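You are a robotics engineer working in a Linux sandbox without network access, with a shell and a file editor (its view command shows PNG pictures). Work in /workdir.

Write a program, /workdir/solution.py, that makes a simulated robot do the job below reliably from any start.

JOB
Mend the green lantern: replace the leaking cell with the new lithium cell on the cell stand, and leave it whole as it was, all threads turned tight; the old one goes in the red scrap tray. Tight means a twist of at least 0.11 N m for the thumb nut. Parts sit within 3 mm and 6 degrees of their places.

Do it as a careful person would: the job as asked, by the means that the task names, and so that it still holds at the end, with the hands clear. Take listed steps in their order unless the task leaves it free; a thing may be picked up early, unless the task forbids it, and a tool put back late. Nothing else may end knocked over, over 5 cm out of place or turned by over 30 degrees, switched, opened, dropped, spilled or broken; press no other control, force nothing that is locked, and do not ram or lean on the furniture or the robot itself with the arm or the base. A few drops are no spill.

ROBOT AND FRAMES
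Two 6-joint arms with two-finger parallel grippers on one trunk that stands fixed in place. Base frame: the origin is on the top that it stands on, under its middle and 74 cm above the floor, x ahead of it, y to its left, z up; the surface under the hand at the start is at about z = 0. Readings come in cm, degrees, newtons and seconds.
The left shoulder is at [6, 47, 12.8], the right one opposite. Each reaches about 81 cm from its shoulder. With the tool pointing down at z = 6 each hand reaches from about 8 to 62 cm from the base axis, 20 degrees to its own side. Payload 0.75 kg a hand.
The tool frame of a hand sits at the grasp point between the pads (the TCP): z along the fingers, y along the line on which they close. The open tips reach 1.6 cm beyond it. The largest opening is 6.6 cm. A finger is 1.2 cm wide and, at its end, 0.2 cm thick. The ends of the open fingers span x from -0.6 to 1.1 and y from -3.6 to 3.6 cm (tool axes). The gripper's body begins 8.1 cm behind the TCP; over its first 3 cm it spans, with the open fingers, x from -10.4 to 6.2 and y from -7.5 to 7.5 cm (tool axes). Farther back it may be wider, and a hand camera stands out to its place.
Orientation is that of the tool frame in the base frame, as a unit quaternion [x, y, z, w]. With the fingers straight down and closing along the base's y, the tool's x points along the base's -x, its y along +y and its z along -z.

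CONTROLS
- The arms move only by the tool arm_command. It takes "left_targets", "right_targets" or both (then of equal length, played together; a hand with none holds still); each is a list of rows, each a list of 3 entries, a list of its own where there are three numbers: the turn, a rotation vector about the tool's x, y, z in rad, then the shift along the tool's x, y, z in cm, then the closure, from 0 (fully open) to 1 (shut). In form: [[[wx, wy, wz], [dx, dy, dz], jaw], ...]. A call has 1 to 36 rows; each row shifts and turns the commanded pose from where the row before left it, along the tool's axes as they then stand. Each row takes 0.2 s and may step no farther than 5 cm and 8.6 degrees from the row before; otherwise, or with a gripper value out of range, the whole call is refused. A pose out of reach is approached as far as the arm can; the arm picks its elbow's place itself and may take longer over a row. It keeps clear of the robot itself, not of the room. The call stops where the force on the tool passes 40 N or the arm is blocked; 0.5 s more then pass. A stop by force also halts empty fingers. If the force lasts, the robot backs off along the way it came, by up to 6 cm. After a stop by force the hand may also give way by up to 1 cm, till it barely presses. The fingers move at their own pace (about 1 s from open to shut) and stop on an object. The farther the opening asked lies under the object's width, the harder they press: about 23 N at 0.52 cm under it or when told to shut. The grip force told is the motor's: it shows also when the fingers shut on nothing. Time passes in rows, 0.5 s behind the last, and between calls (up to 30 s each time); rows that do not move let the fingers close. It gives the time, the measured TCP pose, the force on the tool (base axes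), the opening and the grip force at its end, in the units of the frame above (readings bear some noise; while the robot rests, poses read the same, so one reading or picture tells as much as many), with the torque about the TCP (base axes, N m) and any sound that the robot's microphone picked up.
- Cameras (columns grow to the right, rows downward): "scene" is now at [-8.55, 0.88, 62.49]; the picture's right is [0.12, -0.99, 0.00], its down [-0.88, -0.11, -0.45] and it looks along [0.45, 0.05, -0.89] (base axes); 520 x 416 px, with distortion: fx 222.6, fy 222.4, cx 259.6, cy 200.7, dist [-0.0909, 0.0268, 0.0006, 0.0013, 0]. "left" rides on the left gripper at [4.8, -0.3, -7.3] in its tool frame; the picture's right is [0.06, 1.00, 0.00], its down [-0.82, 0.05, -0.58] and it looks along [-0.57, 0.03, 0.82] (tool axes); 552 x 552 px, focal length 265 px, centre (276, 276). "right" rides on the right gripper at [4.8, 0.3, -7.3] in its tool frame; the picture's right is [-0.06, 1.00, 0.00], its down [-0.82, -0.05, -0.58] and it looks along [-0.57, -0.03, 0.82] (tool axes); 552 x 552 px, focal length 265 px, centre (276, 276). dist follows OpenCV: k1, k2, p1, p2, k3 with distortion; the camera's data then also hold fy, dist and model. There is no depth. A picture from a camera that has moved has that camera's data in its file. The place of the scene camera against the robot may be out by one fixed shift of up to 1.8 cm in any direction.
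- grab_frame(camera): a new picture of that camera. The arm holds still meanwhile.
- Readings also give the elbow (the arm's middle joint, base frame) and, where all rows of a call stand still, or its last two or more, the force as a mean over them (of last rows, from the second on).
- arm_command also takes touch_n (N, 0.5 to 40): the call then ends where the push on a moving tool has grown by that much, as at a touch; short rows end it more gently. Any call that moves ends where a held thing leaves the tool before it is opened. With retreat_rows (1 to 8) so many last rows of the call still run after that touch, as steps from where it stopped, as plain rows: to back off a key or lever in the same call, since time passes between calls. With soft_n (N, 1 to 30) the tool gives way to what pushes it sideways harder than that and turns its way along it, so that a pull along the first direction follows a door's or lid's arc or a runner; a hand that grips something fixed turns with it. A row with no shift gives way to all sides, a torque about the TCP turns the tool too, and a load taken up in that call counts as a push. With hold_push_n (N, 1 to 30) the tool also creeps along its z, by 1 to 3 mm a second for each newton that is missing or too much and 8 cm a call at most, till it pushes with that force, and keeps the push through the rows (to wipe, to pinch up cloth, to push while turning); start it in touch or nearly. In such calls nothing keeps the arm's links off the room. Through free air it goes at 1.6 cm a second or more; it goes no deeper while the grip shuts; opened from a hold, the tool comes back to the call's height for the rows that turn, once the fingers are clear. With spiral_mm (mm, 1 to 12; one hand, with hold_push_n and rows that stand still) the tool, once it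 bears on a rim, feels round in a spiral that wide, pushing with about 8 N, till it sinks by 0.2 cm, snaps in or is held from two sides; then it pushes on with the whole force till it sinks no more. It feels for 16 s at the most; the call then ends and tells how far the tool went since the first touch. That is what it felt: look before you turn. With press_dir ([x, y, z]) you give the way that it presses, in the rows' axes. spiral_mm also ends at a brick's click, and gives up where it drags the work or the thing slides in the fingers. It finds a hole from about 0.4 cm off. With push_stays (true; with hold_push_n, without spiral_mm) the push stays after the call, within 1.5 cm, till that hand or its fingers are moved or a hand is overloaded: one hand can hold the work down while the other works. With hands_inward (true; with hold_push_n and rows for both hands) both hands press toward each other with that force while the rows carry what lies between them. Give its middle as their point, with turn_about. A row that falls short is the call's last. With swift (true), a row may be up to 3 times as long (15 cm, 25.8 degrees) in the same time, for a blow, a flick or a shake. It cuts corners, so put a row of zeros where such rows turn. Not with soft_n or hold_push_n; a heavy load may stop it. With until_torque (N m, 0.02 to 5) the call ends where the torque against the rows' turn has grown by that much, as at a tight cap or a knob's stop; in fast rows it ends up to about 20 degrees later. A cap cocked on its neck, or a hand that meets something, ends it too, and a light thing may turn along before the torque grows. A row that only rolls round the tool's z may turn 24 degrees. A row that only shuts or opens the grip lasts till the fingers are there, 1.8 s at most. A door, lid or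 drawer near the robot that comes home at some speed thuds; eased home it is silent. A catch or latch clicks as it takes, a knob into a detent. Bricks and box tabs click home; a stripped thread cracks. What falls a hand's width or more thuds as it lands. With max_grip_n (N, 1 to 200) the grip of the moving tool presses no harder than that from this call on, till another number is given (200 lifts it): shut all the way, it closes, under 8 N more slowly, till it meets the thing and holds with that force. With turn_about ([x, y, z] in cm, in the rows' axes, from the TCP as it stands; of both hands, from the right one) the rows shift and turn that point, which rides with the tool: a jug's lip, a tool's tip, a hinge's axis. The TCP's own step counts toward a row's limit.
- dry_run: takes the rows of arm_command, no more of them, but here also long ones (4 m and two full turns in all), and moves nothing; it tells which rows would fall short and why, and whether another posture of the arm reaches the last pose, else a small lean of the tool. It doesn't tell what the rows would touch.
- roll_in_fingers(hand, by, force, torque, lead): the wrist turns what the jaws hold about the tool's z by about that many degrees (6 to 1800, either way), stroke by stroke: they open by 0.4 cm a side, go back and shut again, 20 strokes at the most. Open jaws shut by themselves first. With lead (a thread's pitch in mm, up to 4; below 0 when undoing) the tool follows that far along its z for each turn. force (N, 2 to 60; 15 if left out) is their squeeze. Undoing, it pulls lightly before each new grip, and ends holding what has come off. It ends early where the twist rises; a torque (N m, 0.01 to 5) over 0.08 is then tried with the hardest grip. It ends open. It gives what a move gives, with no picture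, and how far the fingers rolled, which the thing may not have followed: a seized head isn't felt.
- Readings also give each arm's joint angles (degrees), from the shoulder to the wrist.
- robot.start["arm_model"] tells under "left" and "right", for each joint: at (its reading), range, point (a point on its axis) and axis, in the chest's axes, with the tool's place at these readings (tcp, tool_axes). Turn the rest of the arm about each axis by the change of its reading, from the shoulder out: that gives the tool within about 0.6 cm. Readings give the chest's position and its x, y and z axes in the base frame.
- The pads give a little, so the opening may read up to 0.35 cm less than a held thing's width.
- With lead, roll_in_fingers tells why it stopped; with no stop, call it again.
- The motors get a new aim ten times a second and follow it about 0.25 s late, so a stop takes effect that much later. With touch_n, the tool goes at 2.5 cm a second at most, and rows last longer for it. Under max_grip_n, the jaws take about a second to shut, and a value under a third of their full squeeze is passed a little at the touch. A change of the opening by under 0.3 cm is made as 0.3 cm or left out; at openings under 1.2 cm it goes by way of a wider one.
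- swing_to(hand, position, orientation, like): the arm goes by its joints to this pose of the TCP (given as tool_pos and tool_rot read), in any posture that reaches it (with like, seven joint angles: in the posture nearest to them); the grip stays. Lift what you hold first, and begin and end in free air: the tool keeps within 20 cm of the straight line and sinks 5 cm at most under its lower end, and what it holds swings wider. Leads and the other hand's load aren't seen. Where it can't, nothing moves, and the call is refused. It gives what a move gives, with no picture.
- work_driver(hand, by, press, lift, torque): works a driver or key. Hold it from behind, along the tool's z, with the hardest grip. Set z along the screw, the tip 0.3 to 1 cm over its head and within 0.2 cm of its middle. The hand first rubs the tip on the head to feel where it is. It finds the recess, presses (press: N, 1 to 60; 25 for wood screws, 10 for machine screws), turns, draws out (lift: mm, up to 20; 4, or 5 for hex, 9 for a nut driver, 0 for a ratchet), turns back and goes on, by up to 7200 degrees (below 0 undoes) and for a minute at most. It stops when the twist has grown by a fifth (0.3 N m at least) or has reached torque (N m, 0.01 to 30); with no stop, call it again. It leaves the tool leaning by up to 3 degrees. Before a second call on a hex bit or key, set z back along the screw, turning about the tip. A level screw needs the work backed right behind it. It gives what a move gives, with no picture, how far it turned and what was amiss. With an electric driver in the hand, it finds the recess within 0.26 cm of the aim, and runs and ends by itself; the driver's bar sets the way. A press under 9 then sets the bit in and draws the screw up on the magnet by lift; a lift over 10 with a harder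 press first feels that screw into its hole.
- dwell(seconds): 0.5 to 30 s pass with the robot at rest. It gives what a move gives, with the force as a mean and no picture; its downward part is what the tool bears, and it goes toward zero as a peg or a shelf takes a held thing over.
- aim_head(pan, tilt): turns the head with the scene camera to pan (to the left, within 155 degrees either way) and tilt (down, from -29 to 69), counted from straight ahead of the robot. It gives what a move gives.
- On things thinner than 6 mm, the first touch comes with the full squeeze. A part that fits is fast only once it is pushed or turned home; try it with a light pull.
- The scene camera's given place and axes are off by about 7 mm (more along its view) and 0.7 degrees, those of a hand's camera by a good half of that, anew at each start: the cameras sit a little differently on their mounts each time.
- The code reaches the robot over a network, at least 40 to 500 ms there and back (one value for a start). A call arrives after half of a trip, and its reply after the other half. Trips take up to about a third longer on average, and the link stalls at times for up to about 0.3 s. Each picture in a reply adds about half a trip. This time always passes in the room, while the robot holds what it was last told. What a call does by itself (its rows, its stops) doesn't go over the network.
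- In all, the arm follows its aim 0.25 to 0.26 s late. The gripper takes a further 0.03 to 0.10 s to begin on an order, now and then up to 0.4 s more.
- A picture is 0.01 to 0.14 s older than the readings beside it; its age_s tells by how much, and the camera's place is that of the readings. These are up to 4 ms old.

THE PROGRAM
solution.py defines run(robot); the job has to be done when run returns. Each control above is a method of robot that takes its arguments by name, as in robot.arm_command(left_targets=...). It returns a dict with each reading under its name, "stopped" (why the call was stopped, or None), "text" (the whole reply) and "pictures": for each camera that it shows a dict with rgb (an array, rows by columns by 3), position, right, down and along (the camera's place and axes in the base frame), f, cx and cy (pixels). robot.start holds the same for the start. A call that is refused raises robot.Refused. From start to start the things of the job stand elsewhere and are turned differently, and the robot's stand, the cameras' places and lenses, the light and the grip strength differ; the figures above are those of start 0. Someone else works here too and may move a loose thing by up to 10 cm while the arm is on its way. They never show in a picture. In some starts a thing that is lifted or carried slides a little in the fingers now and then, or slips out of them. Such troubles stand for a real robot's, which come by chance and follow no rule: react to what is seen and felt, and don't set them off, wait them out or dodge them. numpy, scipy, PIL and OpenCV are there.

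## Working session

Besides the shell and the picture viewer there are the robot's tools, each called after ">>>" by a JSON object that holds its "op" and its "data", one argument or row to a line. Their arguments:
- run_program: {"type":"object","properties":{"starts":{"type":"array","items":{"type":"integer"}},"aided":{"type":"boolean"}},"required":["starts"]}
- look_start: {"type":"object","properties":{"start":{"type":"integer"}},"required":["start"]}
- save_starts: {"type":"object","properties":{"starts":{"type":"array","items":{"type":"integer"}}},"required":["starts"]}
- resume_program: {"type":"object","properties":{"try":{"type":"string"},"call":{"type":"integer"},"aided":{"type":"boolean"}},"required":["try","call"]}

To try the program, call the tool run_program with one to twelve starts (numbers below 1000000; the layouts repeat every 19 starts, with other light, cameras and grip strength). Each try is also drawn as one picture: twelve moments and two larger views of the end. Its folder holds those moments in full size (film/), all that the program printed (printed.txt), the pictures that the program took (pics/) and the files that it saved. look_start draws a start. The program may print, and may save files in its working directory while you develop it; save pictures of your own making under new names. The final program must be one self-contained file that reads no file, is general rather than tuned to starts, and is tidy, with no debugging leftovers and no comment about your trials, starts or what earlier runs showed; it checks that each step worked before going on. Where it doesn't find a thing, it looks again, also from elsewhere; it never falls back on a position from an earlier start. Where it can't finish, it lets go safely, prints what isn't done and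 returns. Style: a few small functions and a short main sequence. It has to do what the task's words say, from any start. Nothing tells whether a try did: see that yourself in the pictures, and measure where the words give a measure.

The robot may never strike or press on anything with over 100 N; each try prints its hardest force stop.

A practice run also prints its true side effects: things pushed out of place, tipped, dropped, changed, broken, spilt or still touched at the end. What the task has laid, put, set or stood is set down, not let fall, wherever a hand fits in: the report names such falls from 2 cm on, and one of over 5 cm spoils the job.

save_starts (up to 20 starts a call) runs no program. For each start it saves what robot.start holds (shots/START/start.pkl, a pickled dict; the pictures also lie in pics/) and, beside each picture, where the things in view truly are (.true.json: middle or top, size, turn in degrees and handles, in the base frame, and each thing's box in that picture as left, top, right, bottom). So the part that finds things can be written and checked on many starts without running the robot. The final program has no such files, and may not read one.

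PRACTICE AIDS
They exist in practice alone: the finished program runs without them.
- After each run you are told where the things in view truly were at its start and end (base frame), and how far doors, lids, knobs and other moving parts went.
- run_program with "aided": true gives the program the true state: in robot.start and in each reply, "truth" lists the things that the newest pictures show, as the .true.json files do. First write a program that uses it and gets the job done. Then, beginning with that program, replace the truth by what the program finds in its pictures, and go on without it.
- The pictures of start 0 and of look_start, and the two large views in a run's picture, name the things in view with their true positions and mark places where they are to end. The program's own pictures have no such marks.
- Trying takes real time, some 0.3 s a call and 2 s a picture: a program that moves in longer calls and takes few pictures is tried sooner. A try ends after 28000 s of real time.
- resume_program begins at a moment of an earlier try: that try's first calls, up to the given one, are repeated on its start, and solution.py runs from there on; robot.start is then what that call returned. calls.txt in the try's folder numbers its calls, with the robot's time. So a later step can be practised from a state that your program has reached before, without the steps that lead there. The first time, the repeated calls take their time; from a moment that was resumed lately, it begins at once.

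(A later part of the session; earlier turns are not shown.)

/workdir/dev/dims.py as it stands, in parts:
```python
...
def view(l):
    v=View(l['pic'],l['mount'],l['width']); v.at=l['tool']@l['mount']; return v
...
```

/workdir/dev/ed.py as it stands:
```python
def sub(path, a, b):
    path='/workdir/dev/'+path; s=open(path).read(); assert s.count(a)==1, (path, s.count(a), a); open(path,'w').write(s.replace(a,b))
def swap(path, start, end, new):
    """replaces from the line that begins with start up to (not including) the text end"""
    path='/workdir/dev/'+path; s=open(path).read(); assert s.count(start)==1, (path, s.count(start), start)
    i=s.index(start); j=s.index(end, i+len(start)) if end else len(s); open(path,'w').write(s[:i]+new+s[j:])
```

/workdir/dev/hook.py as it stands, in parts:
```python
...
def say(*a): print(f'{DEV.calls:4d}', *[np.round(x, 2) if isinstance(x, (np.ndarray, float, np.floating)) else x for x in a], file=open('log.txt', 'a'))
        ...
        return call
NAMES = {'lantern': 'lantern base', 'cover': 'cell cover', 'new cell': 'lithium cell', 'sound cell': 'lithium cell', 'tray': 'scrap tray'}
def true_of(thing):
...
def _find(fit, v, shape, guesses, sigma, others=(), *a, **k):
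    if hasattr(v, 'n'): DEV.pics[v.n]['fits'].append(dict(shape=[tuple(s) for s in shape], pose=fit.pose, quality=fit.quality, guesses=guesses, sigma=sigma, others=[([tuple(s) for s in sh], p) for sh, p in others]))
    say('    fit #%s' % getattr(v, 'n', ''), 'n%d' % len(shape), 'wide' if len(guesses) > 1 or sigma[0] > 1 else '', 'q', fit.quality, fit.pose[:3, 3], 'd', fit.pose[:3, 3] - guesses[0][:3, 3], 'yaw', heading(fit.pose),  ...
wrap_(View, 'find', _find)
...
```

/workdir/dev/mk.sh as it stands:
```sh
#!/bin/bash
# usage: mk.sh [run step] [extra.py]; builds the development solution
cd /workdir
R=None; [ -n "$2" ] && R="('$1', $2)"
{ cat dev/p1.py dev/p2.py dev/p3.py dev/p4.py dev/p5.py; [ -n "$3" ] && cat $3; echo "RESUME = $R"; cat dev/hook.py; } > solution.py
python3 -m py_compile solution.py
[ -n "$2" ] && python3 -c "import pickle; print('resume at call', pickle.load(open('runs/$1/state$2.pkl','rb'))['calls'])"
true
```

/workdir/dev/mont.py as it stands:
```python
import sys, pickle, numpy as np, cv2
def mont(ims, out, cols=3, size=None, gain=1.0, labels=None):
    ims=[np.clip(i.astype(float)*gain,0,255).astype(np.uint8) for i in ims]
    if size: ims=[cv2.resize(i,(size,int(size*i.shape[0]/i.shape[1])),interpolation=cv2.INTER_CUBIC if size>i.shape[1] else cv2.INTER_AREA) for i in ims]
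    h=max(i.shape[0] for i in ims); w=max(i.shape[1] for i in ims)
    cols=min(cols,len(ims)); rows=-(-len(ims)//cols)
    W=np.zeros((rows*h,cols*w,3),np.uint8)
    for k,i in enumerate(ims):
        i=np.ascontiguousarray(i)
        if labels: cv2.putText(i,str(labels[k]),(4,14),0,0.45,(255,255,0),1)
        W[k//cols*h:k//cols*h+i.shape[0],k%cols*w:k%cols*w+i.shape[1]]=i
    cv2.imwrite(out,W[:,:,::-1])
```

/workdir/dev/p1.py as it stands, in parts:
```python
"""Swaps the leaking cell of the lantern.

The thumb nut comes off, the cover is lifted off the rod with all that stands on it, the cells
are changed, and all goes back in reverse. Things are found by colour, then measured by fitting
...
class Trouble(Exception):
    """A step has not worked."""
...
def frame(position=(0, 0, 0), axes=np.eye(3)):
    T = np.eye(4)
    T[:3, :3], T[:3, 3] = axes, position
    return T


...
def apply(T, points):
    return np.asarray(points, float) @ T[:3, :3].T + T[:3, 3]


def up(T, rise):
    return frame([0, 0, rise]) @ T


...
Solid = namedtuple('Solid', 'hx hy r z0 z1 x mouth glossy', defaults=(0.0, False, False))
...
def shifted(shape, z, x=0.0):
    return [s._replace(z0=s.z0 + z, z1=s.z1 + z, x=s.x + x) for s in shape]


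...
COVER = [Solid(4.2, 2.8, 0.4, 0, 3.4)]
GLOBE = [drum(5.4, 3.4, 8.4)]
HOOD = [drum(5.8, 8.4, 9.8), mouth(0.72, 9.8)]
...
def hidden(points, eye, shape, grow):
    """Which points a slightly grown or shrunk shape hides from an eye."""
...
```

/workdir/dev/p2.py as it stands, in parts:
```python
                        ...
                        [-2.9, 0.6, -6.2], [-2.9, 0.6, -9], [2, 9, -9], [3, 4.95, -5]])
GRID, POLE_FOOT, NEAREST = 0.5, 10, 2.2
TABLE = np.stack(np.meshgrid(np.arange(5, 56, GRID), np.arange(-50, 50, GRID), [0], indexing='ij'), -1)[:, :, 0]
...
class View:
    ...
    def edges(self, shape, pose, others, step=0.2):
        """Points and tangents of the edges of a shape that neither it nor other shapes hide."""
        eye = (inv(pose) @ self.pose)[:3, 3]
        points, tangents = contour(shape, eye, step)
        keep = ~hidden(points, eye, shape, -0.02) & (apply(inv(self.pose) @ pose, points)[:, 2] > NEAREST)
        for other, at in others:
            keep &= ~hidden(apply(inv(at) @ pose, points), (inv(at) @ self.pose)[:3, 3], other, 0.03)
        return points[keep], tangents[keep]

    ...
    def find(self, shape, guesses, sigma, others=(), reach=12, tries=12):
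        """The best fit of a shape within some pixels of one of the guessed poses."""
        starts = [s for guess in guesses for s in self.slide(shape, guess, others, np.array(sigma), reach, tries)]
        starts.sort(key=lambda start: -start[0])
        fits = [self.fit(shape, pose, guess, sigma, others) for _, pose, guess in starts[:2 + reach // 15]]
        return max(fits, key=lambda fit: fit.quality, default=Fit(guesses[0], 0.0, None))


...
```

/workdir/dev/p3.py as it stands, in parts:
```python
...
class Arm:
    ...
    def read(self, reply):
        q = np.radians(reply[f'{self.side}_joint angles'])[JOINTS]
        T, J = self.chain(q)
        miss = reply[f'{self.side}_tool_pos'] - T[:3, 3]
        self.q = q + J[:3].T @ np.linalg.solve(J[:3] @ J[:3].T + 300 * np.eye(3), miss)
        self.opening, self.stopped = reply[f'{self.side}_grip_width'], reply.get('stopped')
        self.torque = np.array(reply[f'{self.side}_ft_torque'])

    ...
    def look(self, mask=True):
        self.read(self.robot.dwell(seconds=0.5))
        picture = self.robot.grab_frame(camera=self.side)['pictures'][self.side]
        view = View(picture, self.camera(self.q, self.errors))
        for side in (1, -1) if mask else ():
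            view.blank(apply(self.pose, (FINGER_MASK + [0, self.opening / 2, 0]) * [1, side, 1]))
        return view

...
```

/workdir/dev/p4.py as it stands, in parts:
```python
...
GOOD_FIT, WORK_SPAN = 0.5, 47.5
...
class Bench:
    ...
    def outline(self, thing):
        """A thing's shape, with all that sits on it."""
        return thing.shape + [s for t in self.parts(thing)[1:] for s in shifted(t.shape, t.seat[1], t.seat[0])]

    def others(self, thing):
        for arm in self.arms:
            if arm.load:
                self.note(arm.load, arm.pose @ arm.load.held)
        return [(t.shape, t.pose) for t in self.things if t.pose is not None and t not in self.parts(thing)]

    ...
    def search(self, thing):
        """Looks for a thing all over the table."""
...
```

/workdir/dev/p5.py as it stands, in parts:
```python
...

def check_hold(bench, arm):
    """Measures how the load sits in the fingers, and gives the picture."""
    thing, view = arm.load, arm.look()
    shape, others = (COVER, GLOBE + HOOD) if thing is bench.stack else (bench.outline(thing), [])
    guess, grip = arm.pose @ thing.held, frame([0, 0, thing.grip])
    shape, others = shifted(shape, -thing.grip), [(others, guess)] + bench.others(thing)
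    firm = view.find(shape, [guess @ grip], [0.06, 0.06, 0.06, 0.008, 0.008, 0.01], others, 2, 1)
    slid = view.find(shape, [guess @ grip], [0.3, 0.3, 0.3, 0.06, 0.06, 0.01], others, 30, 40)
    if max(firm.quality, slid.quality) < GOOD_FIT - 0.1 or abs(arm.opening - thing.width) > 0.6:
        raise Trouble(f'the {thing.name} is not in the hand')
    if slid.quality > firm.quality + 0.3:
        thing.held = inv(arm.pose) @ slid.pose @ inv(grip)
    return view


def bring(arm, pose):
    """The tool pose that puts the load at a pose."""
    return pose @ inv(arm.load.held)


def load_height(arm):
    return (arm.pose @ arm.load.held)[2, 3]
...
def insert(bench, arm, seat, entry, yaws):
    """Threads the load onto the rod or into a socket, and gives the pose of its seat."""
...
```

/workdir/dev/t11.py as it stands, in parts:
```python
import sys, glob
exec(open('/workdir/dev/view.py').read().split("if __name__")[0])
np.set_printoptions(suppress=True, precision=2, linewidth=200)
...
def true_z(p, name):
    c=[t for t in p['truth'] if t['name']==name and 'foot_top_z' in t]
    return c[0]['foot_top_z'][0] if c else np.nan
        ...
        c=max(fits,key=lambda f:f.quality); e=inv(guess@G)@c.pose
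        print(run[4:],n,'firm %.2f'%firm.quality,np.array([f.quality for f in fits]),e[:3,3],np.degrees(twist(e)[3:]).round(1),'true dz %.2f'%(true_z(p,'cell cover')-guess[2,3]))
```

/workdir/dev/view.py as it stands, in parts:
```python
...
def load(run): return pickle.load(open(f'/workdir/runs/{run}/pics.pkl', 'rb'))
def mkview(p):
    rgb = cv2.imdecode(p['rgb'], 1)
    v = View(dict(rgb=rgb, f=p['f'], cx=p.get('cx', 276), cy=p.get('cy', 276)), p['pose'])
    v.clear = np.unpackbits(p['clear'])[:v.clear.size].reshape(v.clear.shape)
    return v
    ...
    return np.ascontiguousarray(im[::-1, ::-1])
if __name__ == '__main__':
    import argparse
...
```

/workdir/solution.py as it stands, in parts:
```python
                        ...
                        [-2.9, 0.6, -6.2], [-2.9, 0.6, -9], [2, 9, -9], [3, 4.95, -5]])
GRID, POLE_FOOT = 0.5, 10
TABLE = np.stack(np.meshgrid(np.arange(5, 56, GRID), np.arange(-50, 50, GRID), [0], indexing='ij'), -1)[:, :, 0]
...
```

```bash
cd /workdir && cat > /tmp/e.py <<'E'
import sys; sys.path.insert(0,'/workdir/dev')
from ed import *
sub('p2.py',"keep = ~hidden(points, eye, shape, -0.02) & (apply(inv(self.pose) @ pose, points)[:, 2] > NEAREST)","keep = ~hidden(points, eye, shape, -0.02)")
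sub('p2.py',"GRID, POLE_FOOT, NEAREST = 0.5, 10, 2.2","GRID, POLE_FOOT = 0.5, 10")
E
python3 /tmp/e.py; cat > dev/t12.py <<'E'
import sys, glob
exec(open('/workdir/dev/view.py').read().split("if __name__")[0])
np.set_printoptions(suppress=True, precision=2, linewidth=200)
N={'new cell':'lithium cell'}
TILT=float(sys.argv[1]); res={}
for run in sys.argv[2:]:
    P=load(run)
    for n,p in enumerate(P):
        if p['load'] not in ('new cell','leaking cell','thumb nut') or not p['fits']: continue
        v=mkview(p); guess=p['tool']@p['held']; f0=p['fits'][0]; sh=[Solid(*s) for s in f0['shape']]; grip=-sh[0].z0; G=frame([0,0,grip])
        guess=f0['guesses'][0]@inv(G)
        ot=[([Solid(*s) for s in a],b) for a,b in f0['others']]
        c=[t for t in p['truth'] if t['name']==N.get(p['load'],p['load']) and 'foot_top_z' in t]
        if not c: continue
        t=min(c,key=lambda t:norm(np.array(t['centre'])-guess[:3,3]))
        firm=v.find(sh,[guess@G],[0.06,0.06,0.06,0.004,0.004,0.01],ot,2,1)
        fits=[v.find(sh,[up(guess,dz)@G],[0.2,0.1,0.15,TILT,TILT,0.01],ot,10,3) for dz in np.arange(0.6,-1.3,-0.3)]
        c=max(fits,key=lambda f:f.quality); e=inv(guess@G)@c.pose; true=t['foot_top_z'][0]-guess[2,3]
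        upd=c.quality>firm.quality+0.12
        res.setdefault(p['load'],[]).append((e[2,3]-true,true,(e[2,3] if upd else 0)-true,c.quality))
        if upd or abs(true)>0.3 or c.quality<0.6: print(run[4:],n,p['load'],'firm %.2f'%firm.quality,np.array([f.quality for f in fits]),e[:3,3],'true dz %.2f'%true)
for k,r in res.items():
    r=np.array(r); print(k,len(r),'free err',r[:,0].mean().round(2),r[:,0].std().round(2),'firm err',r[:,1].std().round(2),'rule err',r[:,2].mean().round(2),r[:,2].std().round(2),abs(r[:,2]).max().round(2),'minq',r[:,3].min().round(2))
E
python3 dev/t12.py 0.006 $(cd runs; ls -d 025_* 023_*) | sed 's/  */ /g'
```

```text
start0 64 leaking cell firm 0.78 [0.95 0.95 0.94 0.91 0.96 0.83 0.78] [ 0.09 0.26 -0.41] true dz 16.80
start0 65 leaking cell firm 0.52 [0.76 0.78 0.54 0.51 0.56 0.41 0.44] [0.12 0.03 0.42] true dz 0.49
start1 49 leaking cell firm 0.43 [0.52 0.62 0.61 0.44 0.3 0.35 0.36] [ 0.04 -0.06 0.48] true dz 0.00
start1 50 leaking cell firm 0.79 [0.79 0.82 0.84 0.88 0.87 0.87 0.78] [-0.12 0.21 -0.38] true dz 15.90
start1 51 leaking cell firm 0.76 [0.79 0.77 0.76 0.84 0.82 0.4 0.25] [ 0.18 -0.09 -0.23] true dz -0.66
start10 49 leaking cell firm 0.37 [0.39 0.4 0.59 0.64 0.74 0.65 0.58] [-0.14 0.13 -0.61] true dz -0.05
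start10 50 leaking cell firm 0.92 [0.93 0.95 0.75 0.94 0.94 0.93 0.93] [-0.12 -0.12 0.22] true dz 15.80
start10 60 new cell firm 0.78 [0.71 0.91 0.86 0.78 0.69 0.57 0.54] [-0. -0.02 0.12] true dz 0.06
start2 62 leaking cell firm 0.32 [0.91 0.87 0.82 0.38 0.32 0.29 0.36] [-0.05 0.01 0.66] true dz 0.02
start2 63 leaking cell firm 0.96 [0.93 0.93 0.96 0.86 0.83 0.88 0.78] [ 0.01 -0.03 0.05] true dz 16.20
start6 33 leaking cell firm 0.71 [0.44 0.61 0.81 0.91 0.84 0.87 0.67] [ 0. 0.02 -0.29] true dz 0.02
start6 50 leaking cell firm 0.89 [0.84 0.87 0.88 0.84 0.77 0.75 0.73] [0.11 0.02 0.04] true dz 16.60
start6 51 leaking cell firm 0.69 [0.66 0.66 0.73 0.86 0.82 0.82 0.47] [-0.12 0.13 -0.27] true dz -0.04
start6 59 new cell firm 0.46 [0.32 0.41 0.59 0.64 0.59 0.59 0.49] [ 0.1 -0.03 -0.26] true dz -0.03
start6 80 thumb nut firm 0.59 [0.72 0.94 0.97 0.97 0.92 0.92 0.92] [ 0.02 -0.02 -0.28] true dz -0.06
start7 46 leaking cell firm 0.55 [0.58 0.52 0.58 0.69 0.82 0.81 0.8 ] [ 0.25 0.02 -0.62] true dz 0.00
start7 47 leaking cell firm 0.65 [0.22 0.76 0.9 0.94 0.89 0.89 0.62] [ 0.03 0.03 -0.32] true dz 0.12
start7 63 leaking cell firm 0.87 [0.89 0.9 0.89 0.64 0.7 0.67 0.7 ] [-0.01 0.01 0.2 ] true dz 16.00
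start7 64 leaking cell firm 0.52 [0.58 0.59 0.65 0.78 0.86 0.78 0.43] [-0.13 0.18 -0.41] true dz -0.25
start7 72 new cell firm 0.47 [0.4 0.47 0.72 0.7 0.71 0.6 0.63] [ 0.04 -0.03 -0.28] true dz -0.01
start7 73 new cell firm 0.69 [0.61 0.71 0.72 0.67 0.74 0.56 0.48] [ 0.05 -0.05 -0.34] true dz -0.49
start8 35 leaking cell firm 0.84 [0.83 0.85 0.96 0.94 0.97 0.87 0.82] [ 0.22 -0.03 -0.51] true dz 16.10
start8 36 leaking cell firm 0.71 [0.47 0.62 0.74 0.93 0.87 0.72 0.44] [ 0.2 -0. -0.34] true dz -0.10
start8 59 new cell firm 0.59 [0.45 0.58 0.69 0.73 0.8 0.66 0.58] [-0.02 0.12 -0.27] true dz 0.03
start9 62 leaking cell firm 0.53 [0.42 0.48 0.63 0.74 0.7 0.45 0.34] [ 0.04 -0.07 -0.22] true dz -0.07
start9 63 leaking cell firm 0.94 [0.95 0.96 0.95 0.84 0.93 0.86 0.73] [-0.23 0.05 0.25] true dz 15.70
start9 64 leaking cell firm 0.54 [0.48 0.52 0.63 0.71 0.72 0.75 0.38] [ 0.18 -0.24 -0.55] true dz -0.35
start11 46 leaking cell firm 0.64 [0.57 0.67 0.65 0.65 0.77 0.6 0.57] [ 0.29 -0.01 -0.49] true dz 0.02
start11 62 leaking cell firm 0.28 [0.57 0.51 0.37 0.45 0.37 0.39 0.32] [ 0.02 -0.04 0.64] true dz -0.01
start11 63 leaking cell firm 0.97 [0.93 0.95 0.96 0.96 0.82 0.8 0.73] [ 0.18 -0. 0.15] true dz 16.30
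start12 35 leaking cell firm 0.89 [0.9 0.94 0.97 0.97 0.83 0.98 0.98] [ 0.15 -0.35 -0.83] true dz 15.20
start12 36 leaking cell firm 0.75 [0.63 0.63 0.77 0.69 0.87 0.82 0.47] [-0.35 -0.02 -0.54] true dz 0.07
start12 44 new cell firm 0.57 [0.43 0.57 0.7 0.73 0.75 0.75 0.62] [ 0.12 -0.1 -0.28] true dz 0.02
start13 46 leaking cell firm 0.80 [0.63 0.59 0.8 0.84 0.93 0.84 0.43] [ 0.25 0.01 -0.51] true dz -0.03
start13 62 leaking cell firm 0.55 [0.84 0.85 0.65 0.49 0.49 0.39 0.4 ] [0.07 0.01 0.51] true dz 0.03
start13 63 leaking cell firm 0.93 [0.88 0.89 0.94 0.93 0.87 0.89 0.81] [-0.24 -0.01 0.15] true dz 16.00
start13 64 leaking cell firm 0.66 [0.63 0.65 0.66 0.82 0.89 0.81 0.43] [-0.33 0.04 -0.48] true dz -0.32
start13 68 new cell firm 0.38 [0.86 0.8 0.71 0.57 0.5 0.45 0.44] [-0.04 -0.05 0.56] true dz -0.04
start13 69 new cell firm 0.84 [0.81 0.87 0.84 0.84 0.77 0.4 0.34] [-0.03 -0.03 0.05] true dz -0.49
start13 77 new cell firm 0.56 [0.5 0.73 0.65 0.75 0.7 0.77 0.55] [-0.08 -0.18 -0.6 ] true dz 0.06
start14 62 leaking cell firm 0.35 [0.39 0.35 0.43 0.52 0.59 0.49 0.52] [-0.1 -0.02 -0.62] true dz -0.53
start14 63 leaking cell firm 0.88 [0.67 0.9 0.89 0.81 0.78 0.87 0.87] [ 0.27 0.18 -0.01] true dz 15.70
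start14 77 new cell firm 0.62 [0.47 0.68 0.7 0.74 0.83 0.72 0.54] [ 0.09 -0.15 -0.4 ] true dz 0.00
start15 48 leaking cell firm 0.91 [0.94 0.95 0.95 0.93 0.85 0.92 0.92] [ 0.02 0.01 -0.23] true dz 16.20
start15 49 leaking cell firm 0.48 [0.54 0.52 0.64 0.83 0.86 0.67 0.52] [ 0.25 -0.02 -0.49] true dz -0.10
start16 34 leaking cell firm 0.71 [0.8 0.86 0.84 0.69 0.72 0.38 0.39] [-0.03 -0. 0.25] true dz 0.22
start16 49 leaking cell firm 0.65 [0.65 0.82 0.83 0.74 0.54 0.37 0.34] [ 0. -0. 0.14] true dz -0.02
start16 50 leaking cell firm 0.91 [0.9 0.9 0.87 0.87 0.9 0.86 0.86] [-0.24 -0.04 -0.07] true dz 16.00
start17 35 leaking cell firm 0.94 [0.95 0.96 0.94 0.95 0.98 0.99 0.99] [ 0.2 -0.25 -0.87] true dz 15.40
start17 44 new cell firm 0.56 [0.42 0.65 0.71 0.73 0.78 0.65 0.52] [ 0.11 -0.09 -0.31] true dz 0.01
start18 48 leaking cell firm 0.91 [0.9 0.91 0.92 0.96 0.97 0.87 0.98] [ 0.19 -0.13 -0.98] true dz 16.40
start18 74 new cell firm 0.72 [0.7 0.82 0.84 0.85 0.79 0.53 0.48] [ 0.03 0.05 -0.15] true dz -0.01
thumb nut 81 free err 0.04 0.08 firm err 0.08 rule err 0.0 0.08 0.22 minq 0.85
leaking cell 70 free err -3.76 6.79 firm err 6.74 rule err -3.71 6.74 17.21 minq 0.57
new cell 58 free err -0.03 0.22 firm err 0.12 rule err 0.02 0.2 0.66 minq 0.64
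```

```bash
cd /workdir && cat > /tmp/e.py <<'E'
import sys; sys.path.insert(0,'/workdir/dev')
from ed import *
swap('p5.py',"def check_hold(bench, arm):","def bring(",'''def check_hold(bench, arm):
    """Measures how the load sits in the fingers, and gives the picture."""
    thing, view = arm.load, arm.look()
    shape, screen = (COVER, GLOBE + HOOD) if thing is bench.stack else (bench.outline(thing), [])
    grip, tilt = frame([0, 0, thing.grip]), 0.02 if thing.round else 0.004

    def fit(sunk, sigma, *search):
        guess = up(arm.pose @ thing.held, -sunk)
        return view.find(shifted(shape, -thing.grip), [guess @ grip], sigma, [(screen, guess)] + bench.others(thing), *search)

    firm = fit(0, [0.06, 0.06, 0.06, tilt / 2, tilt / 2, 0.01], 2, 1)
    slid = max((fit(sunk, [0.2, 0.07, 0.15, tilt, tilt, 0.01], 10, 4) for sunk in np.arange(-0.6, 1.6, 0.3)),
               key=lambda f: f.quality)
    if max(firm.quality, slid.quality) < GOOD_FIT - 0.1 or abs(arm.opening - thing.width) > 0.6:
        raise Trouble(f'the {thing.name} is not in the hand')
    if slid.quality > firm.quality + (0.3 if thing.round else 0.15):
        thing.held = inv(arm.pose) @ slid.pose @ inv(grip)
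    return view


''')
sub('hook.py',"    say('    fit #%s'","    if sigma[2] != 0.15 or sigma[1] != 0.07: say('    fit #%s'")
E
python3 /tmp/e.py; dev/mk.sh; cat > dev/holds.py <<'E'
import sys, glob, re, numpy as np
for d in sorted(sum((glob.glob(f'/workdir/runs/{p}_start*') for p in sys.argv[1:]), []), key=lambda d: int(d.split('start')[1])):
    L=open(d+'/log.txt').read().split('\n'); prev=None
    for i,l in enumerate(L):
        if 'grip 0 ->' in l: prev=None
        m=re.search(r'hold ([a-z ]+) \[(.*?)\] axis \[(.*?)\].*true \[(.*?)\] z(\S+) yaw (\S+) tilt (\d+) est \[(.*?)\] z (\S+) w (\S+)',l)
        if not m: continue
        dz=float(m[5])-float(m[9]); h=np.array(m[2].split(),float)
        if (prev is not None and (abs(dz-prev[0])>0.35 or abs(h-prev[1]).max()>0.01)) or int(m[7])>2 or (prev is None and abs(dz)>0.35):
            print(d.split('/')[-1][4:],l.split()[0],m[1],'z',m[9],'true-est %.2f'%dz,'before',prev and round(prev[0],2),'tilt',m[7],'held',h,'was',prev and prev[1],'w',m[10])
        prev=dz,h
E
```

```text
(no output)
```

>>> {"op": "run_program", "data": {
  "starts": [19,20,21,22,23,24,25,26,27,28,29,30],
  "aided": true
}}

```text
start 19: the program ran to its end; ended at 1440 s after 697 calls; force stops 0; side effects: none; picture: runs/026_start19/film.png
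truly, at the start (base frame, cm): lantern base middle [29.8, 1.1, 7.6], turned -91.0 degrees; lithium cell middle [32.4, 14.2, 3.3], turned -135.0 degrees; cell cover middle [29.8, 1.1, 5.9], turned -91.0 degrees; reflector disc middle [29.8, 1.1, 8.1], turned -91.0 degrees; diode tower middle [29.8, 1.1, 10.3], turned -91.0 degrees; lantern globe middle [29.8, 1.1, 10.1], turned -91.0 degrees; lantern hood middle [29.8, 1.1, 13.0], turned -91.0 degrees; thumb nut middle [29.8, 1.1, 14.8], turned -91.0 degrees; red scrap tray top [32.5, -25.0, 0.4], turned -90.0 degrees; scrap tray middle [32.5, -25.0, 1.4], turned -90.0 degrees; travel adapter middle [45.0, 12.0, 2.3], turned -82.0 degrees; cell stand middle [32.0, 25.0, 1.0], turned -90.0 degrees; leaflet middle [63.1, -7.1, 13.3], turned -91.0 degrees; light bulb middle [25.0, -48.0, 2.9], turned -8.0 degrees
truly, at the end (base frame, cm): lantern base middle [29.8, 1.3, 7.6], turned -91.0 degrees; cell cover middle [29.8, 1.2, 5.9], turned -91.0 degrees; reflector disc middle [29.8, 1.2, 8.1], turned -92.0 degrees; lantern globe middle [29.8, 1.2, 10.1], turned -92.0 degrees; lantern hood middle [29.7, 1.2, 13.0], turned -92.0 degrees; thumb nut middle [29.8, 1.3, 14.8], turned -32.0 degrees; leaking cell middle [31.7, -28.0, 3.7], turned 76.0 degrees; red scrap tray top [32.5, -25.0, 0.4], turned -90.0 degrees; light bulb middle [25.0, -48.0, 2.9], turned -8.0 degrees; cell stand middle [32.0, 25.0, 1.0], turned -90.0 degrees; scrap tray middle [32.5, -25.0, 1.4], turned -90.0 degrees; travel adapter middle [45.0, 12.0, 2.3], turned -82.0 degrees
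Trying to put the leaking cell in the tray: the fingers have missed the leaking cell.
The lantern is mended.

start 20: the program ran to its end; ended at 1123 s after 592 calls; force stops 0; side effects: none; picture: runs/026_start20/film.png
truly, at the start (base frame, cm): lantern base middle [26.8, 8.4, 7.6], turned -51.0 degrees; lithium cell middle [24.6, 18.1, 3.3], turned -48.0 degrees; cell cover middle [26.8, 8.4, 5.9], turned -51.0 degrees; reflector disc middle [26.8, 8.4, 8.1], turned -51.0 degrees; diode tower middle [26.8, 8.4, 10.3], turned -51.0 degrees; lantern globe middle [26.8, 8.4, 10.1], turned -51.0 degrees; lantern hood middle [26.8, 8.4, 13.0], turned -51.0 degrees; thumb nut middle [26.8, 8.4, 14.8], turned -51.0 degrees; red scrap tray top [34.0, -9.5, 0.4], turned 58.0 degrees; cell stand middle [32.0, 25.0, 1.0], turned -90.0 degrees; scrap tray middle [34.0, -9.5, 1.4], turned 58.0 degrees; travel adapter middle [45.0, 12.0, 2.3], turned -82.0 degrees; leaflet middle [60.3, 11.9, 13.3], turned -86.0 degrees
truly, at the end (base frame, cm): lantern base middle [26.9, 8.6, 7.6], turned -51.0 degrees; cell cover middle [26.9, 8.5, 5.9], turned -51.0 degrees; reflector disc middle [26.9, 8.6, 8.1], turned -51.0 degrees; lantern globe middle [26.9, 8.6, 10.1], turned -51.0 degrees; lantern hood middle [26.9, 8.5, 13.0], turned -51.0 degrees; thumb nut middle [26.9, 8.6, 14.8], turned 35.0 degrees; leaking cell middle [31.0, -11.9, 3.7], turned 55.0 degrees; red scrap tray top [34.0, -9.5, 0.4], turned 58.0 degrees; light bulb middle [25.0, -48.0, 2.9], turned -8.0 degrees; cell stand middle [32.0, 25.0, 1.0], turned -90.0 degrees; travel adapter middle [45.0, 12.0, 2.3], turned -82.0 degrees; scrap tray middle [34.0, -9.5, 1.4], turned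 58.0 degrees
The lantern is mended.

start 21: the program ran to its end; ended at 1387 s after 643 calls; force stops 0; side effects: none; picture: runs/026_start21/film.png
truly, at the start (base frame, cm): lantern base middle [32.6, 1.9, 7.6], turned -78.0 degrees; lithium cell middle [28.1, 12.1, 3.3], turned -43.0 degrees; cell cover middle [32.6, 1.9, 5.9], turned -78.0 degrees; reflector disc middle [32.6, 1.9, 8.1], turned -78.0 degrees; lantern globe middle [32.6, 1.9, 10.1], turned -78.0 degrees; lantern hood middle [32.6, 1.9, 13.0], turned -78.0 degrees; thumb nut middle [32.6, 1.9, 14.8], turned -78.0 degrees; red scrap tray top [32.5, -25.0, 0.4], turned -90.0 degrees; cell stand middle [32.0, 25.0, 1.0], turned -90.0 degrees; travel adapter middle [45.0, 12.0, 2.3], turned -82.0 degrees; scrap tray middle [32.5, -25.0, 1.4], turned -90.0 degrees; leaflet middle [60.2, -3.1, 13.3], turned -89.0 degrees
truly, at the end (base frame, cm): lantern base middle [32.5, 1.8, 7.6], turned -77.0 degrees; cell cover middle [32.5, 1.9, 5.9], turned -78.0 degrees; reflector disc middle [32.6, 1.9, 8.1], turned -77.0 degrees; lantern globe middle [32.7, 2.0, 10.1], turned -78.0 degrees; lantern hood middle [32.6, 1.9, 13.0], turned -78.0 degrees; thumb nut middle [32.5, 1.8, 14.8], turned -61.0 degrees; leaking cell middle [31.4, -27.9, 3.7], turned 111.0 degrees; red scrap tray top [32.5, -25.0, 0.4], turned -90.0 degrees; light bulb middle [25.0, -48.0, 2.9], turned -8.0 degrees; scrap tray middle [32.5, -25.0, 1.4], turned -90.0 degrees; cell stand middle [32.0, 25.0, 1.0], turned -90.0 degrees; travel adapter middle [45.0, 12.0, 2.3], turned -82.0 degrees
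The lantern is mended.

start 22: the program ran to its end; ended at 1185 s after 560 calls; force stops 0; side effects: none; picture: runs/026_start22/film.png
truly, at the start (base frame, cm): lantern base middle [20.2, 2.8, 7.6], turned -38.0 degrees; lithium cell middle [16.4, 14.7, 3.3], turned -63.0 degrees; cell cover middle [20.2, 2.8, 5.9], turned -38.0 degrees; reflector disc middle [20.2, 2.8, 8.1], turned -38.0 degrees; lantern globe middle [20.2, 2.8, 10.1], turned -38.0 degrees; lantern hood middle [20.2, 2.8, 13.0], turned -38.0 degrees; thumb nut middle [20.2, 2.8, 14.8], turned -38.0 degrees; red scrap tray top [39.3, -7.2, 0.4], turned -171.0 degrees; cell stand middle [32.0, 20.0, 1.0], turned -90.0 degrees; scrap tray middle [39.3, -7.2, 1.4], turned -171.0 degrees; travel adapter middle [45.0, 7.0, 2.3], turned -82.0 degrees; leaflet middle [60.8, -0.7, 13.3], turned -91.0 degrees
truly, at the end (base frame, cm): lantern base middle [20.2, 1.7, 7.6], turned -40.0 degrees; cell cover middle [20.3, 1.8, 5.9], turned -40.0 degrees; reflector disc middle [20.2, 1.7, 8.1], turned -40.0 degrees; lantern globe middle [20.2, 1.7, 10.1], turned -40.0 degrees; lantern hood middle [20.2, 1.7, 13.0], turned -40.0 degrees; thumb nut middle [20.2, 1.7, 14.8], turned 3.0 degrees; leaking cell middle [36.4, -8.3, 3.7], turned 114.0 degrees; red scrap tray top [39.3, -7.2, 0.4], turned -171.0 degrees; light bulb middle [25.0, -53.0, 2.9], turned -8.0 degrees; cell stand middle [32.0, 20.0, 1.0], turned -90.0 degrees
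The lantern is mended.

start 23: the program ran to its end; ended at 1249 s after 642 calls; force stops 0; side effects: none; picture: runs/026_start23/film.png
truly, at the start (base frame, cm): lantern base middle [31.5, 9.0, 7.6], turned -136.0 degrees; lithium cell middle [29.8, 16.8, 3.3], turned -18.0 degrees; cell cover middle [31.5, 9.0, 5.9], turned -136.0 degrees; reflector disc middle [31.5, 9.0, 8.1], turned -136.0 degrees; diode tower middle [31.5, 9.0, 10.3], turned -136.0 degrees; lantern globe middle [31.5, 9.0, 10.1], turned -136.0 degrees; lantern hood middle [31.5, 9.0, 13.0], turned -136.0 degrees; thumb nut middle [31.5, 9.0, 14.8], turned -136.0 degrees; red scrap tray top [32.5, -25.0, 0.4], turned -90.0 degrees; cell stand middle [32.0, 25.0, 1.0], turned -90.0 degrees; travel adapter middle [45.0, 12.0, 2.3], turned -82.0 degrees; scrap tray middle [32.5, -25.0, 1.4], turned -90.0 degrees; leaflet middle [59.0, -5.3, 13.3], turned -92.0 degrees
truly, at the end (base frame, cm): lantern base middle [31.4, 9.0, 7.6], turned 165.0 degrees; cell cover middle [31.3, 9.1, 5.9], turned 165.0 degrees; reflector disc middle [31.4, 9.1, 8.1], turned 166.0 degrees; lantern globe middle [31.4, 9.2, 10.1], turned 165.0 degrees; lantern hood middle [31.4, 9.1, 13.0], turned 165.0 degrees; thumb nut middle [31.4, 9.0, 14.8], turned -167.0 degrees; leaking cell middle [31.6, -28.2, 3.7], turned 71.0 degrees; red scrap tray top [32.5, -25.0, 0.4], turned -90.0 degrees; light bulb middle [25.0, -48.0, 2.9], turned -8.0 degrees; cell stand middle [32.0, 25.0, 1.0], turned -90.0 degrees; scrap tray middle [32.5, -25.0, 1.4], turned -90.0 degrees; travel adapter middle [45.0, 12.0, 2.3], turned -82.0 degrees
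The lantern is mended.

start 24: the program ran to its end; ended at 1146 s after 496 calls; force stops 0; side effects: none; picture: runs/026_start24/film.png
truly, at the start (base frame, cm): lantern base middle [26.3, -6.7, 7.6], turned -95.0 degrees; lithium cell middle [34.4, -13.9, 3.3], turned 84.0 degrees; cell cover middle [26.3, -6.7, 5.9], turned -95.0 degrees; reflector disc middle [26.3, -6.7, 8.1], turned -95.0 degrees; diode tower middle [26.3, -6.7, 10.3], turned -95.0 degrees; lantern globe middle [26.3, -6.7, 10.1], turned -95.0 degrees; lantern hood middle [26.3, -6.7, 13.0], turned -95.0 degrees; thumb nut middle [26.3, -6.7, 14.8], turned -95.0 degrees; red scrap tray top [32.5, -30.0, 0.4], turned -90.0 degrees; scrap tray middle [32.5, -30.0, 1.4], turned -90.0 degrees; light bulb middle [25.0, -53.0, 2.9], turned -8.0 degrees; cell stand middle [32.0, 20.0, 1.0], turned -90.0 degrees
truly, at the end (base frame, cm): lantern base middle [27.8, -5.3, 7.6], turned -81.0 degrees; cell cover middle [27.8, -5.4, 5.9], turned -82.0 degrees; reflector disc middle [27.8, -5.3, 8.1], turned -83.0 degrees; lantern globe middle [27.8, -5.4, 10.1], turned -82.0 degrees; lantern hood middle [27.8, -5.4, 13.0], turned -82.0 degrees; thumb nut middle [27.8, -5.3, 14.8], turned -50.0 degrees; leaking cell middle [31.6, -33.0, 3.7], turned -152.0 degrees; red scrap tray top [32.5, -30.0, 0.4], turned -90.0 degrees; light bulb middle [25.0, -53.0, 2.9], turned -8.0 degrees; scrap tray middle [32.5, -30.0, 1.4], turned -90.0 degrees; cell stand middle [32.0, 20.0, 1.0], turned -90.0 degrees
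The lantern is mended.

start 25: the program ran to its end; ended at 1121 s after 586 calls; force stops 0; side effects: none; picture: runs/026_start25/film.png
truly, at the start (base frame, cm): lantern base middle [11.5, 18.7, 7.6], turned -147.0 degrees; lithium cell middle [31.0, 23.3, 3.3], turned -91.0 degrees; cell cover middle [11.5, 18.7, 5.9], turned -147.0 degrees; reflector disc middle [11.5, 18.7, 8.1], turned -147.0 degrees; lantern globe middle [11.5, 18.7, 10.1], turned -147.0 degrees; lantern hood middle [11.5, 18.7, 13.0], turned -147.0 degrees; thumb nut middle [11.5, 18.7, 14.8], turned -147.0 degrees; red scrap tray top [35.0, -5.0, 0.4], turned 131.0 degrees; light bulb middle [25.0, -48.0, 2.9], turned -8.0 degrees; cell stand middle [29.4, 27.4, 1.0], turned -125.0 degrees; travel adapter middle [45.0, 12.0, 2.3], turned -82.0 degrees
truly, at the end (base frame, cm): lantern base middle [11.6, 18.7, 7.6], turned -147.0 degrees; cell cover middle [11.5, 18.8, 5.9], turned -147.0 degrees; reflector disc middle [11.5, 18.8, 8.1], turned -147.0 degrees; lantern globe middle [11.4, 18.8, 10.1], turned -148.0 degrees; lantern hood middle [11.5, 18.7, 13.0], turned -148.0 degrees; thumb nut middle [11.6, 18.7, 14.8], turned -115.0 degrees; leaking cell middle [36.5, -7.5, 3.7], turned 95.0 degrees; red scrap tray top [35.0, -5.0, 0.4], turned 131.0 degrees; light bulb middle [25.0, -48.0, 2.9], turned -8.0 degrees; cell stand middle [29.4, 27.4, 1.0], turned -125.0 degrees; travel adapter middle [45.0, 12.0, 2.3], turned -82.0 degrees
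The lantern is mended.

start 26: the program ran to its end; ended at 1179 s after 600 calls; force stops 0; side effects: none; picture: runs/026_start26/film.png
truly, at the start (base frame, cm): lantern base middle [16.7, 0.4, 7.6], turned -174.0 degrees; lithium cell middle [38.0, 9.0, 3.3], turned -138.0 degrees; cell cover middle [16.7, 0.4, 5.9], turned -174.0 degrees; reflector disc middle [16.7, 0.4, 8.1], turned -174.0 degrees; lantern globe middle [16.7, 0.4, 10.1], turned -174.0 degrees; lantern hood middle [16.7, 0.4, 13.0], turned -174.0 degrees; thumb nut middle [16.7, 0.4, 14.8], turned -174.0 degrees; red scrap tray top [32.9, -15.6, 0.4], turned 141.0 degrees; scrap tray middle [32.9, -15.6, 1.4], turned 141.0 degrees; cell stand middle [32.0, 15.0, 1.0], turned -90.0 degrees; travel adapter middle [45.0, 2.0, 2.3], turned -82.0 degrees; leaflet middle [60.1, -12.6, 13.3], turned -91.0 degrees
truly, at the end (base frame, cm): lantern base middle [17.4, 0.8, 7.6], turned -175.0 degrees; cell cover middle [17.4, 0.9, 5.9], turned -175.0 degrees; reflector disc middle [17.4, 0.9, 8.1], turned -175.0 degrees; lantern globe middle [17.5, 0.9, 10.1], turned -175.0 degrees; lantern hood middle [17.4, 0.9, 13.0], turned -175.0 degrees; thumb nut middle [17.4, 0.8, 14.8], turned -139.0 degrees; leaking cell middle [30.9, -15.7, 3.7], turned 104.0 degrees; red scrap tray top [32.9, -15.6, 0.4], turned 141.0 degrees; light bulb middle [25.0, -58.0, 2.9], turned -8.0 degrees; scrap tray middle [32.9, -15.6, 1.4], turned 141.0 degrees; cell stand middle [32.0, 15.0, 1.0], turned -90.0 degrees
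The lantern is mended.

start 27: the program ran to its end; ended at 1099 s after 582 calls; force stops 0; side effects: none; picture: runs/026_start27/film.png
truly, at the start (base frame, cm): lantern base middle [26.8, -6.0, 7.6], turned -148.0 degrees; lithium cell middle [46.1, 6.7, 3.3], turned -128.0 degrees; cell cover middle [26.8, -6.0, 5.9], turned -148.0 degrees; reflector disc middle [26.8, -6.0, 8.1], turned -148.0 degrees; lantern globe middle [26.8, -6.0, 10.1], turned -148.0 degrees; lantern hood middle [26.8, -6.0, 13.0], turned -148.0 degrees; thumb nut middle [26.8, -6.0, 14.8], turned -148.0 degrees; red scrap tray top [32.5, -25.0, 0.4], turned -90.0 degrees; scrap tray middle [32.5, -25.0, 1.4], turned -90.0 degrees; cell stand middle [32.0, 25.0, 1.0], turned -90.0 degrees; light bulb middle [25.0, -48.0, 2.9], turned -8.0 degrees; travel adapter middle [45.0, 12.0, 2.3], turned -82.0 degrees; leaflet middle [61.4, 3.5, 13.3], turned -91.0 degrees
truly, at the end (base frame, cm): lantern base middle [27.9, -4.8, 7.6], turned -145.0 degrees; lithium cell middle [29.6, -3.6, 3.8], turned -145.0 degrees; lithium cell middle [26.2, -6.0, 3.8], turned 164.0 degrees; cell cover middle [27.9, -4.8, 5.9], turned -144.0 degrees; reflector disc middle [27.9, -4.7, 8.1], turned -143.0 degrees; diode tower middle [27.9, -4.7, 10.2], turned -143.0 degrees; lantern globe middle [27.9, -4.7, 10.1], turned -143.0 degrees; lantern hood middle [27.9, -4.8, 13.0], turned -145.0 degrees; thumb nut middle [27.9, -4.8, 14.8], turned -127.0 degrees; leaking cell middle [31.5, -28.0, 3.7], turned -144.0 degrees; red scrap tray top [32.5, -25.0, 0.4], turned -90.0 degrees; light bulb middle [25.0, -48.0, 2.9], turned -8.0 degrees; cell stand middle [32.0, 25.0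, 1.0], turned -90.0 degrees; scrap tray middle [32.5, -25.0, 1.4], turned -90.0 degrees; travel adapter middle [45.0, 12.0, 2.3], turned -82.0 degrees
The lantern is mended.

start 28: the program ran to its end; ended at 959 s after 471 calls; force stops 0; side effects: ln cell1 is still touched; picture: runs/026_start28/film.png
truly, at the start (base frame, cm): lantern base middle [38.0, 0.8, 7.6], turned -23.0 degrees; lithium cell middle [25.7, 10.4, 3.3], turned -54.0 degrees; cell cover middle [38.0, 0.8, 5.9], turned -23.0 degrees; reflector disc middle [38.0, 0.8, 8.1], turned -23.0 degrees; diode tower middle [38.0, 0.8, 10.3], turned -23.0 degrees; lantern globe middle [38.0, 0.8, 10.1], turned -23.0 degrees; lantern hood middle [38.0, 0.8, 13.0], turned -23.0 degrees; thumb nut middle [38.0, 0.8, 14.8], turned -23.0 degrees; red scrap tray top [32.5, -20.0, 0.4], turned -90.0 degrees; scrap tray middle [32.5, -20.0, 1.4], turned -90.0 degrees; travel adapter middle [45.0, 17.0, 2.3], turned -82.0 degrees; cell stand middle [32.0, 30.0, 1.0], turned -90.0 degrees; leaflet middle [59.5, 10.8, 13.3], turned -88.0 degrees; light bulb middle [25.0, -43.0, 2.9], turned -8.0 degrees
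truly, at the end (base frame, cm): lantern base middle [36.1, 10.4, 7.6], turned 8.0 degrees; lithium cell middle [34.0, 10.1, 3.8], turned 8.0 degrees; lithium cell middle [32.6, 47.3, 21.8], turned 138.0 degrees; cell cover middle [19.4, 15.7, 1.7], turned -67.0 degrees; reflector disc middle [19.3, 15.7, 3.9], turned -67.0 degrees; lantern globe middle [19.3, 15.7, 5.9], turned -67.0 degrees; lantern hood middle [19.3, 15.7, 8.8], turned -67.0 degrees; thumb nut middle [25.6, 22.7, 0.8], turned 68.0 degrees; leaking cell middle [31.4, -22.9, 3.7], turned 90.0 degrees; red scrap tray top [32.5, -20.0, 0.4], turned -90.0 degrees; light bulb middle [25.0, -43.0, 2.9], turned -8.0 degrees; cell stand middle [32.0, 30.0, 1.0], turned -90.0 degrees; scrap tray middle [32.5, -20.0, 1.4], turned -90.0 degrees; travel adapter middle [45.0, 17.0, 2.3], turned -82.0 degrees
Trying to put the new cell in the lantern: the new cell does not go home.
Trying to put the new cell in the lantern: the new cell is not in the hand.
Trying to put the new cell in the lantern: the new cell is not in the hand.
Not done: put the new cell in the lantern; put the cover back with all that stands on it; put the thumb nut on the rod; turn the thumb nut tight; stand the lantern where it was.
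Trying to Frees the hands: stands down what they hold, and takes them up.: the new cell is not in the hand.
Trying to Frees the hands: stands down what they hold, and takes them up.: the new cell is not in the hand.
Trying to Frees the hands: stands down what they hold, and takes them up.: the new cell is not in the hand.

start 29: the program ran to its end; ended at 1266 s after 578 calls; force stops 0; side effects: none; picture: runs/026_start29/film.png
truly, at the start (base frame, cm): lantern base middle [35.9, 13.0, 7.6], turned -105.0 degrees; lithium cell middle [31.6, 21.4, 3.3], turned -51.0 degrees; cell cover middle [35.9, 13.0, 5.9], turned -105.0 degrees; reflector disc middle [35.9, 13.0, 8.1], turned -105.0 degrees; diode tower middle [35.9, 13.0, 10.3], turned -105.0 degrees; lantern globe middle [35.9, 13.0, 10.1], turned -105.0 degrees; lantern hood middle [35.9, 13.0, 13.0], turned -105.0 degrees; thumb nut middle [35.9, 13.0, 14.8], turned -105.0 degrees; red scrap tray top [36.3, -0.5, 0.4], turned 5.0 degrees; cell stand middle [32.0, 30.0, 1.0], turned -90.0 degrees; scrap tray middle [36.3, -0.5, 1.4], turned 5.0 degrees; travel adapter middle [45.0, 17.0, 2.3], turned -82.0 degrees; leaflet middle [61.2, 1.7, 13.3], turned -96.0 degrees
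truly, at the end (base frame, cm): lantern base middle [35.8, 13.2, 7.6], turned -105.0 degrees; cell cover middle [35.9, 13.1, 5.9], turned -105.0 degrees; reflector disc middle [35.9, 13.2, 8.1], turned -105.0 degrees; lantern globe middle [35.9, 13.2, 10.1], turned -105.0 degrees; lantern hood middle [35.9, 13.1, 13.0], turned -106.0 degrees; thumb nut middle [35.8, 13.2, 14.8], turned -56.0 degrees; leaking cell middle [33.5, -1.8, 3.7], turned 104.0 degrees; red scrap tray top [36.3, -0.5, 0.4], turned 5.0 degrees; light bulb middle [25.0, -43.0, 2.9], turned -8.0 degrees; cell stand middle [32.0, 30.0, 1.0], turned -90.0 degrees; travel adapter middle [45.0, 17.0, 2.3], turned -82.0 degrees
The lantern is mended.

start 30: the program ran to its end; ended at 1300 s after 652 calls; force stops 0; side effects: none; picture: runs/026_start30/film.png
truly, at the start (base frame, cm): lantern base middle [31.9, 3.2, 7.6], turned -103.0 degrees; lithium cell middle [19.8, 1.7, 3.3], turned -132.0 degrees; cell cover middle [31.9, 3.2, 5.9], turned -103.0 degrees; reflector disc middle [31.9, 3.2, 8.1], turned -103.0 degrees; diode tower middle [31.9, 3.2, 10.3], turned -103.0 degrees; lantern globe middle [31.9, 3.2, 10.1], turned -103.0 degrees; lantern hood middle [31.9, 3.2, 13.0], turned -103.0 degrees; thumb nut middle [31.9, 3.2, 14.8], turned -103.0 degrees; red scrap tray top [32.5, -25.0, 0.4], turned -90.0 degrees; scrap tray middle [32.5, -25.0, 1.4], turned -90.0 degrees; travel adapter middle [45.0, 12.0, 2.3], turned -82.0 degrees; cell stand middle [32.0, 25.0, 1.0], turned -90.0 degrees; leaflet middle [58.9, 1.3, 13.3], turned -91.0 degrees; light bulb middle [25.0, -48.0, 2.9], turned -8.0 degrees
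truly, at the end (base frame, cm): lantern base middle [32.0, 3.3, 7.6], turned -104.0 degrees; cell cover middle [32.1, 3.3, 5.9], turned -103.0 degrees; reflector disc middle [32.1, 3.4, 8.1], turned -103.0 degrees; lantern globe middle [32.1, 3.3, 10.1], turned -103.0 degrees; lantern hood middle [32.1, 3.3, 13.0], turned -103.0 degrees; thumb nut middle [32.0, 3.3, 14.8], turned -59.0 degrees; leaking cell middle [32.1, -27.9, 3.7], turned -122.0 degrees; red scrap tray top [32.5, -25.0, 0.4], turned -90.0 degrees; light bulb middle [25.0, -48.0, 2.9], turned -8.0 degrees; scrap tray middle [32.5, -25.0, 1.4], turned -90.0 degrees; cell stand middle [32.0, 25.0, 1.0], turned -90.0 degrees; travel adapter middle [45.0, 12.0, 2.3], turned -82.0 degrees
The lantern is mended.
```

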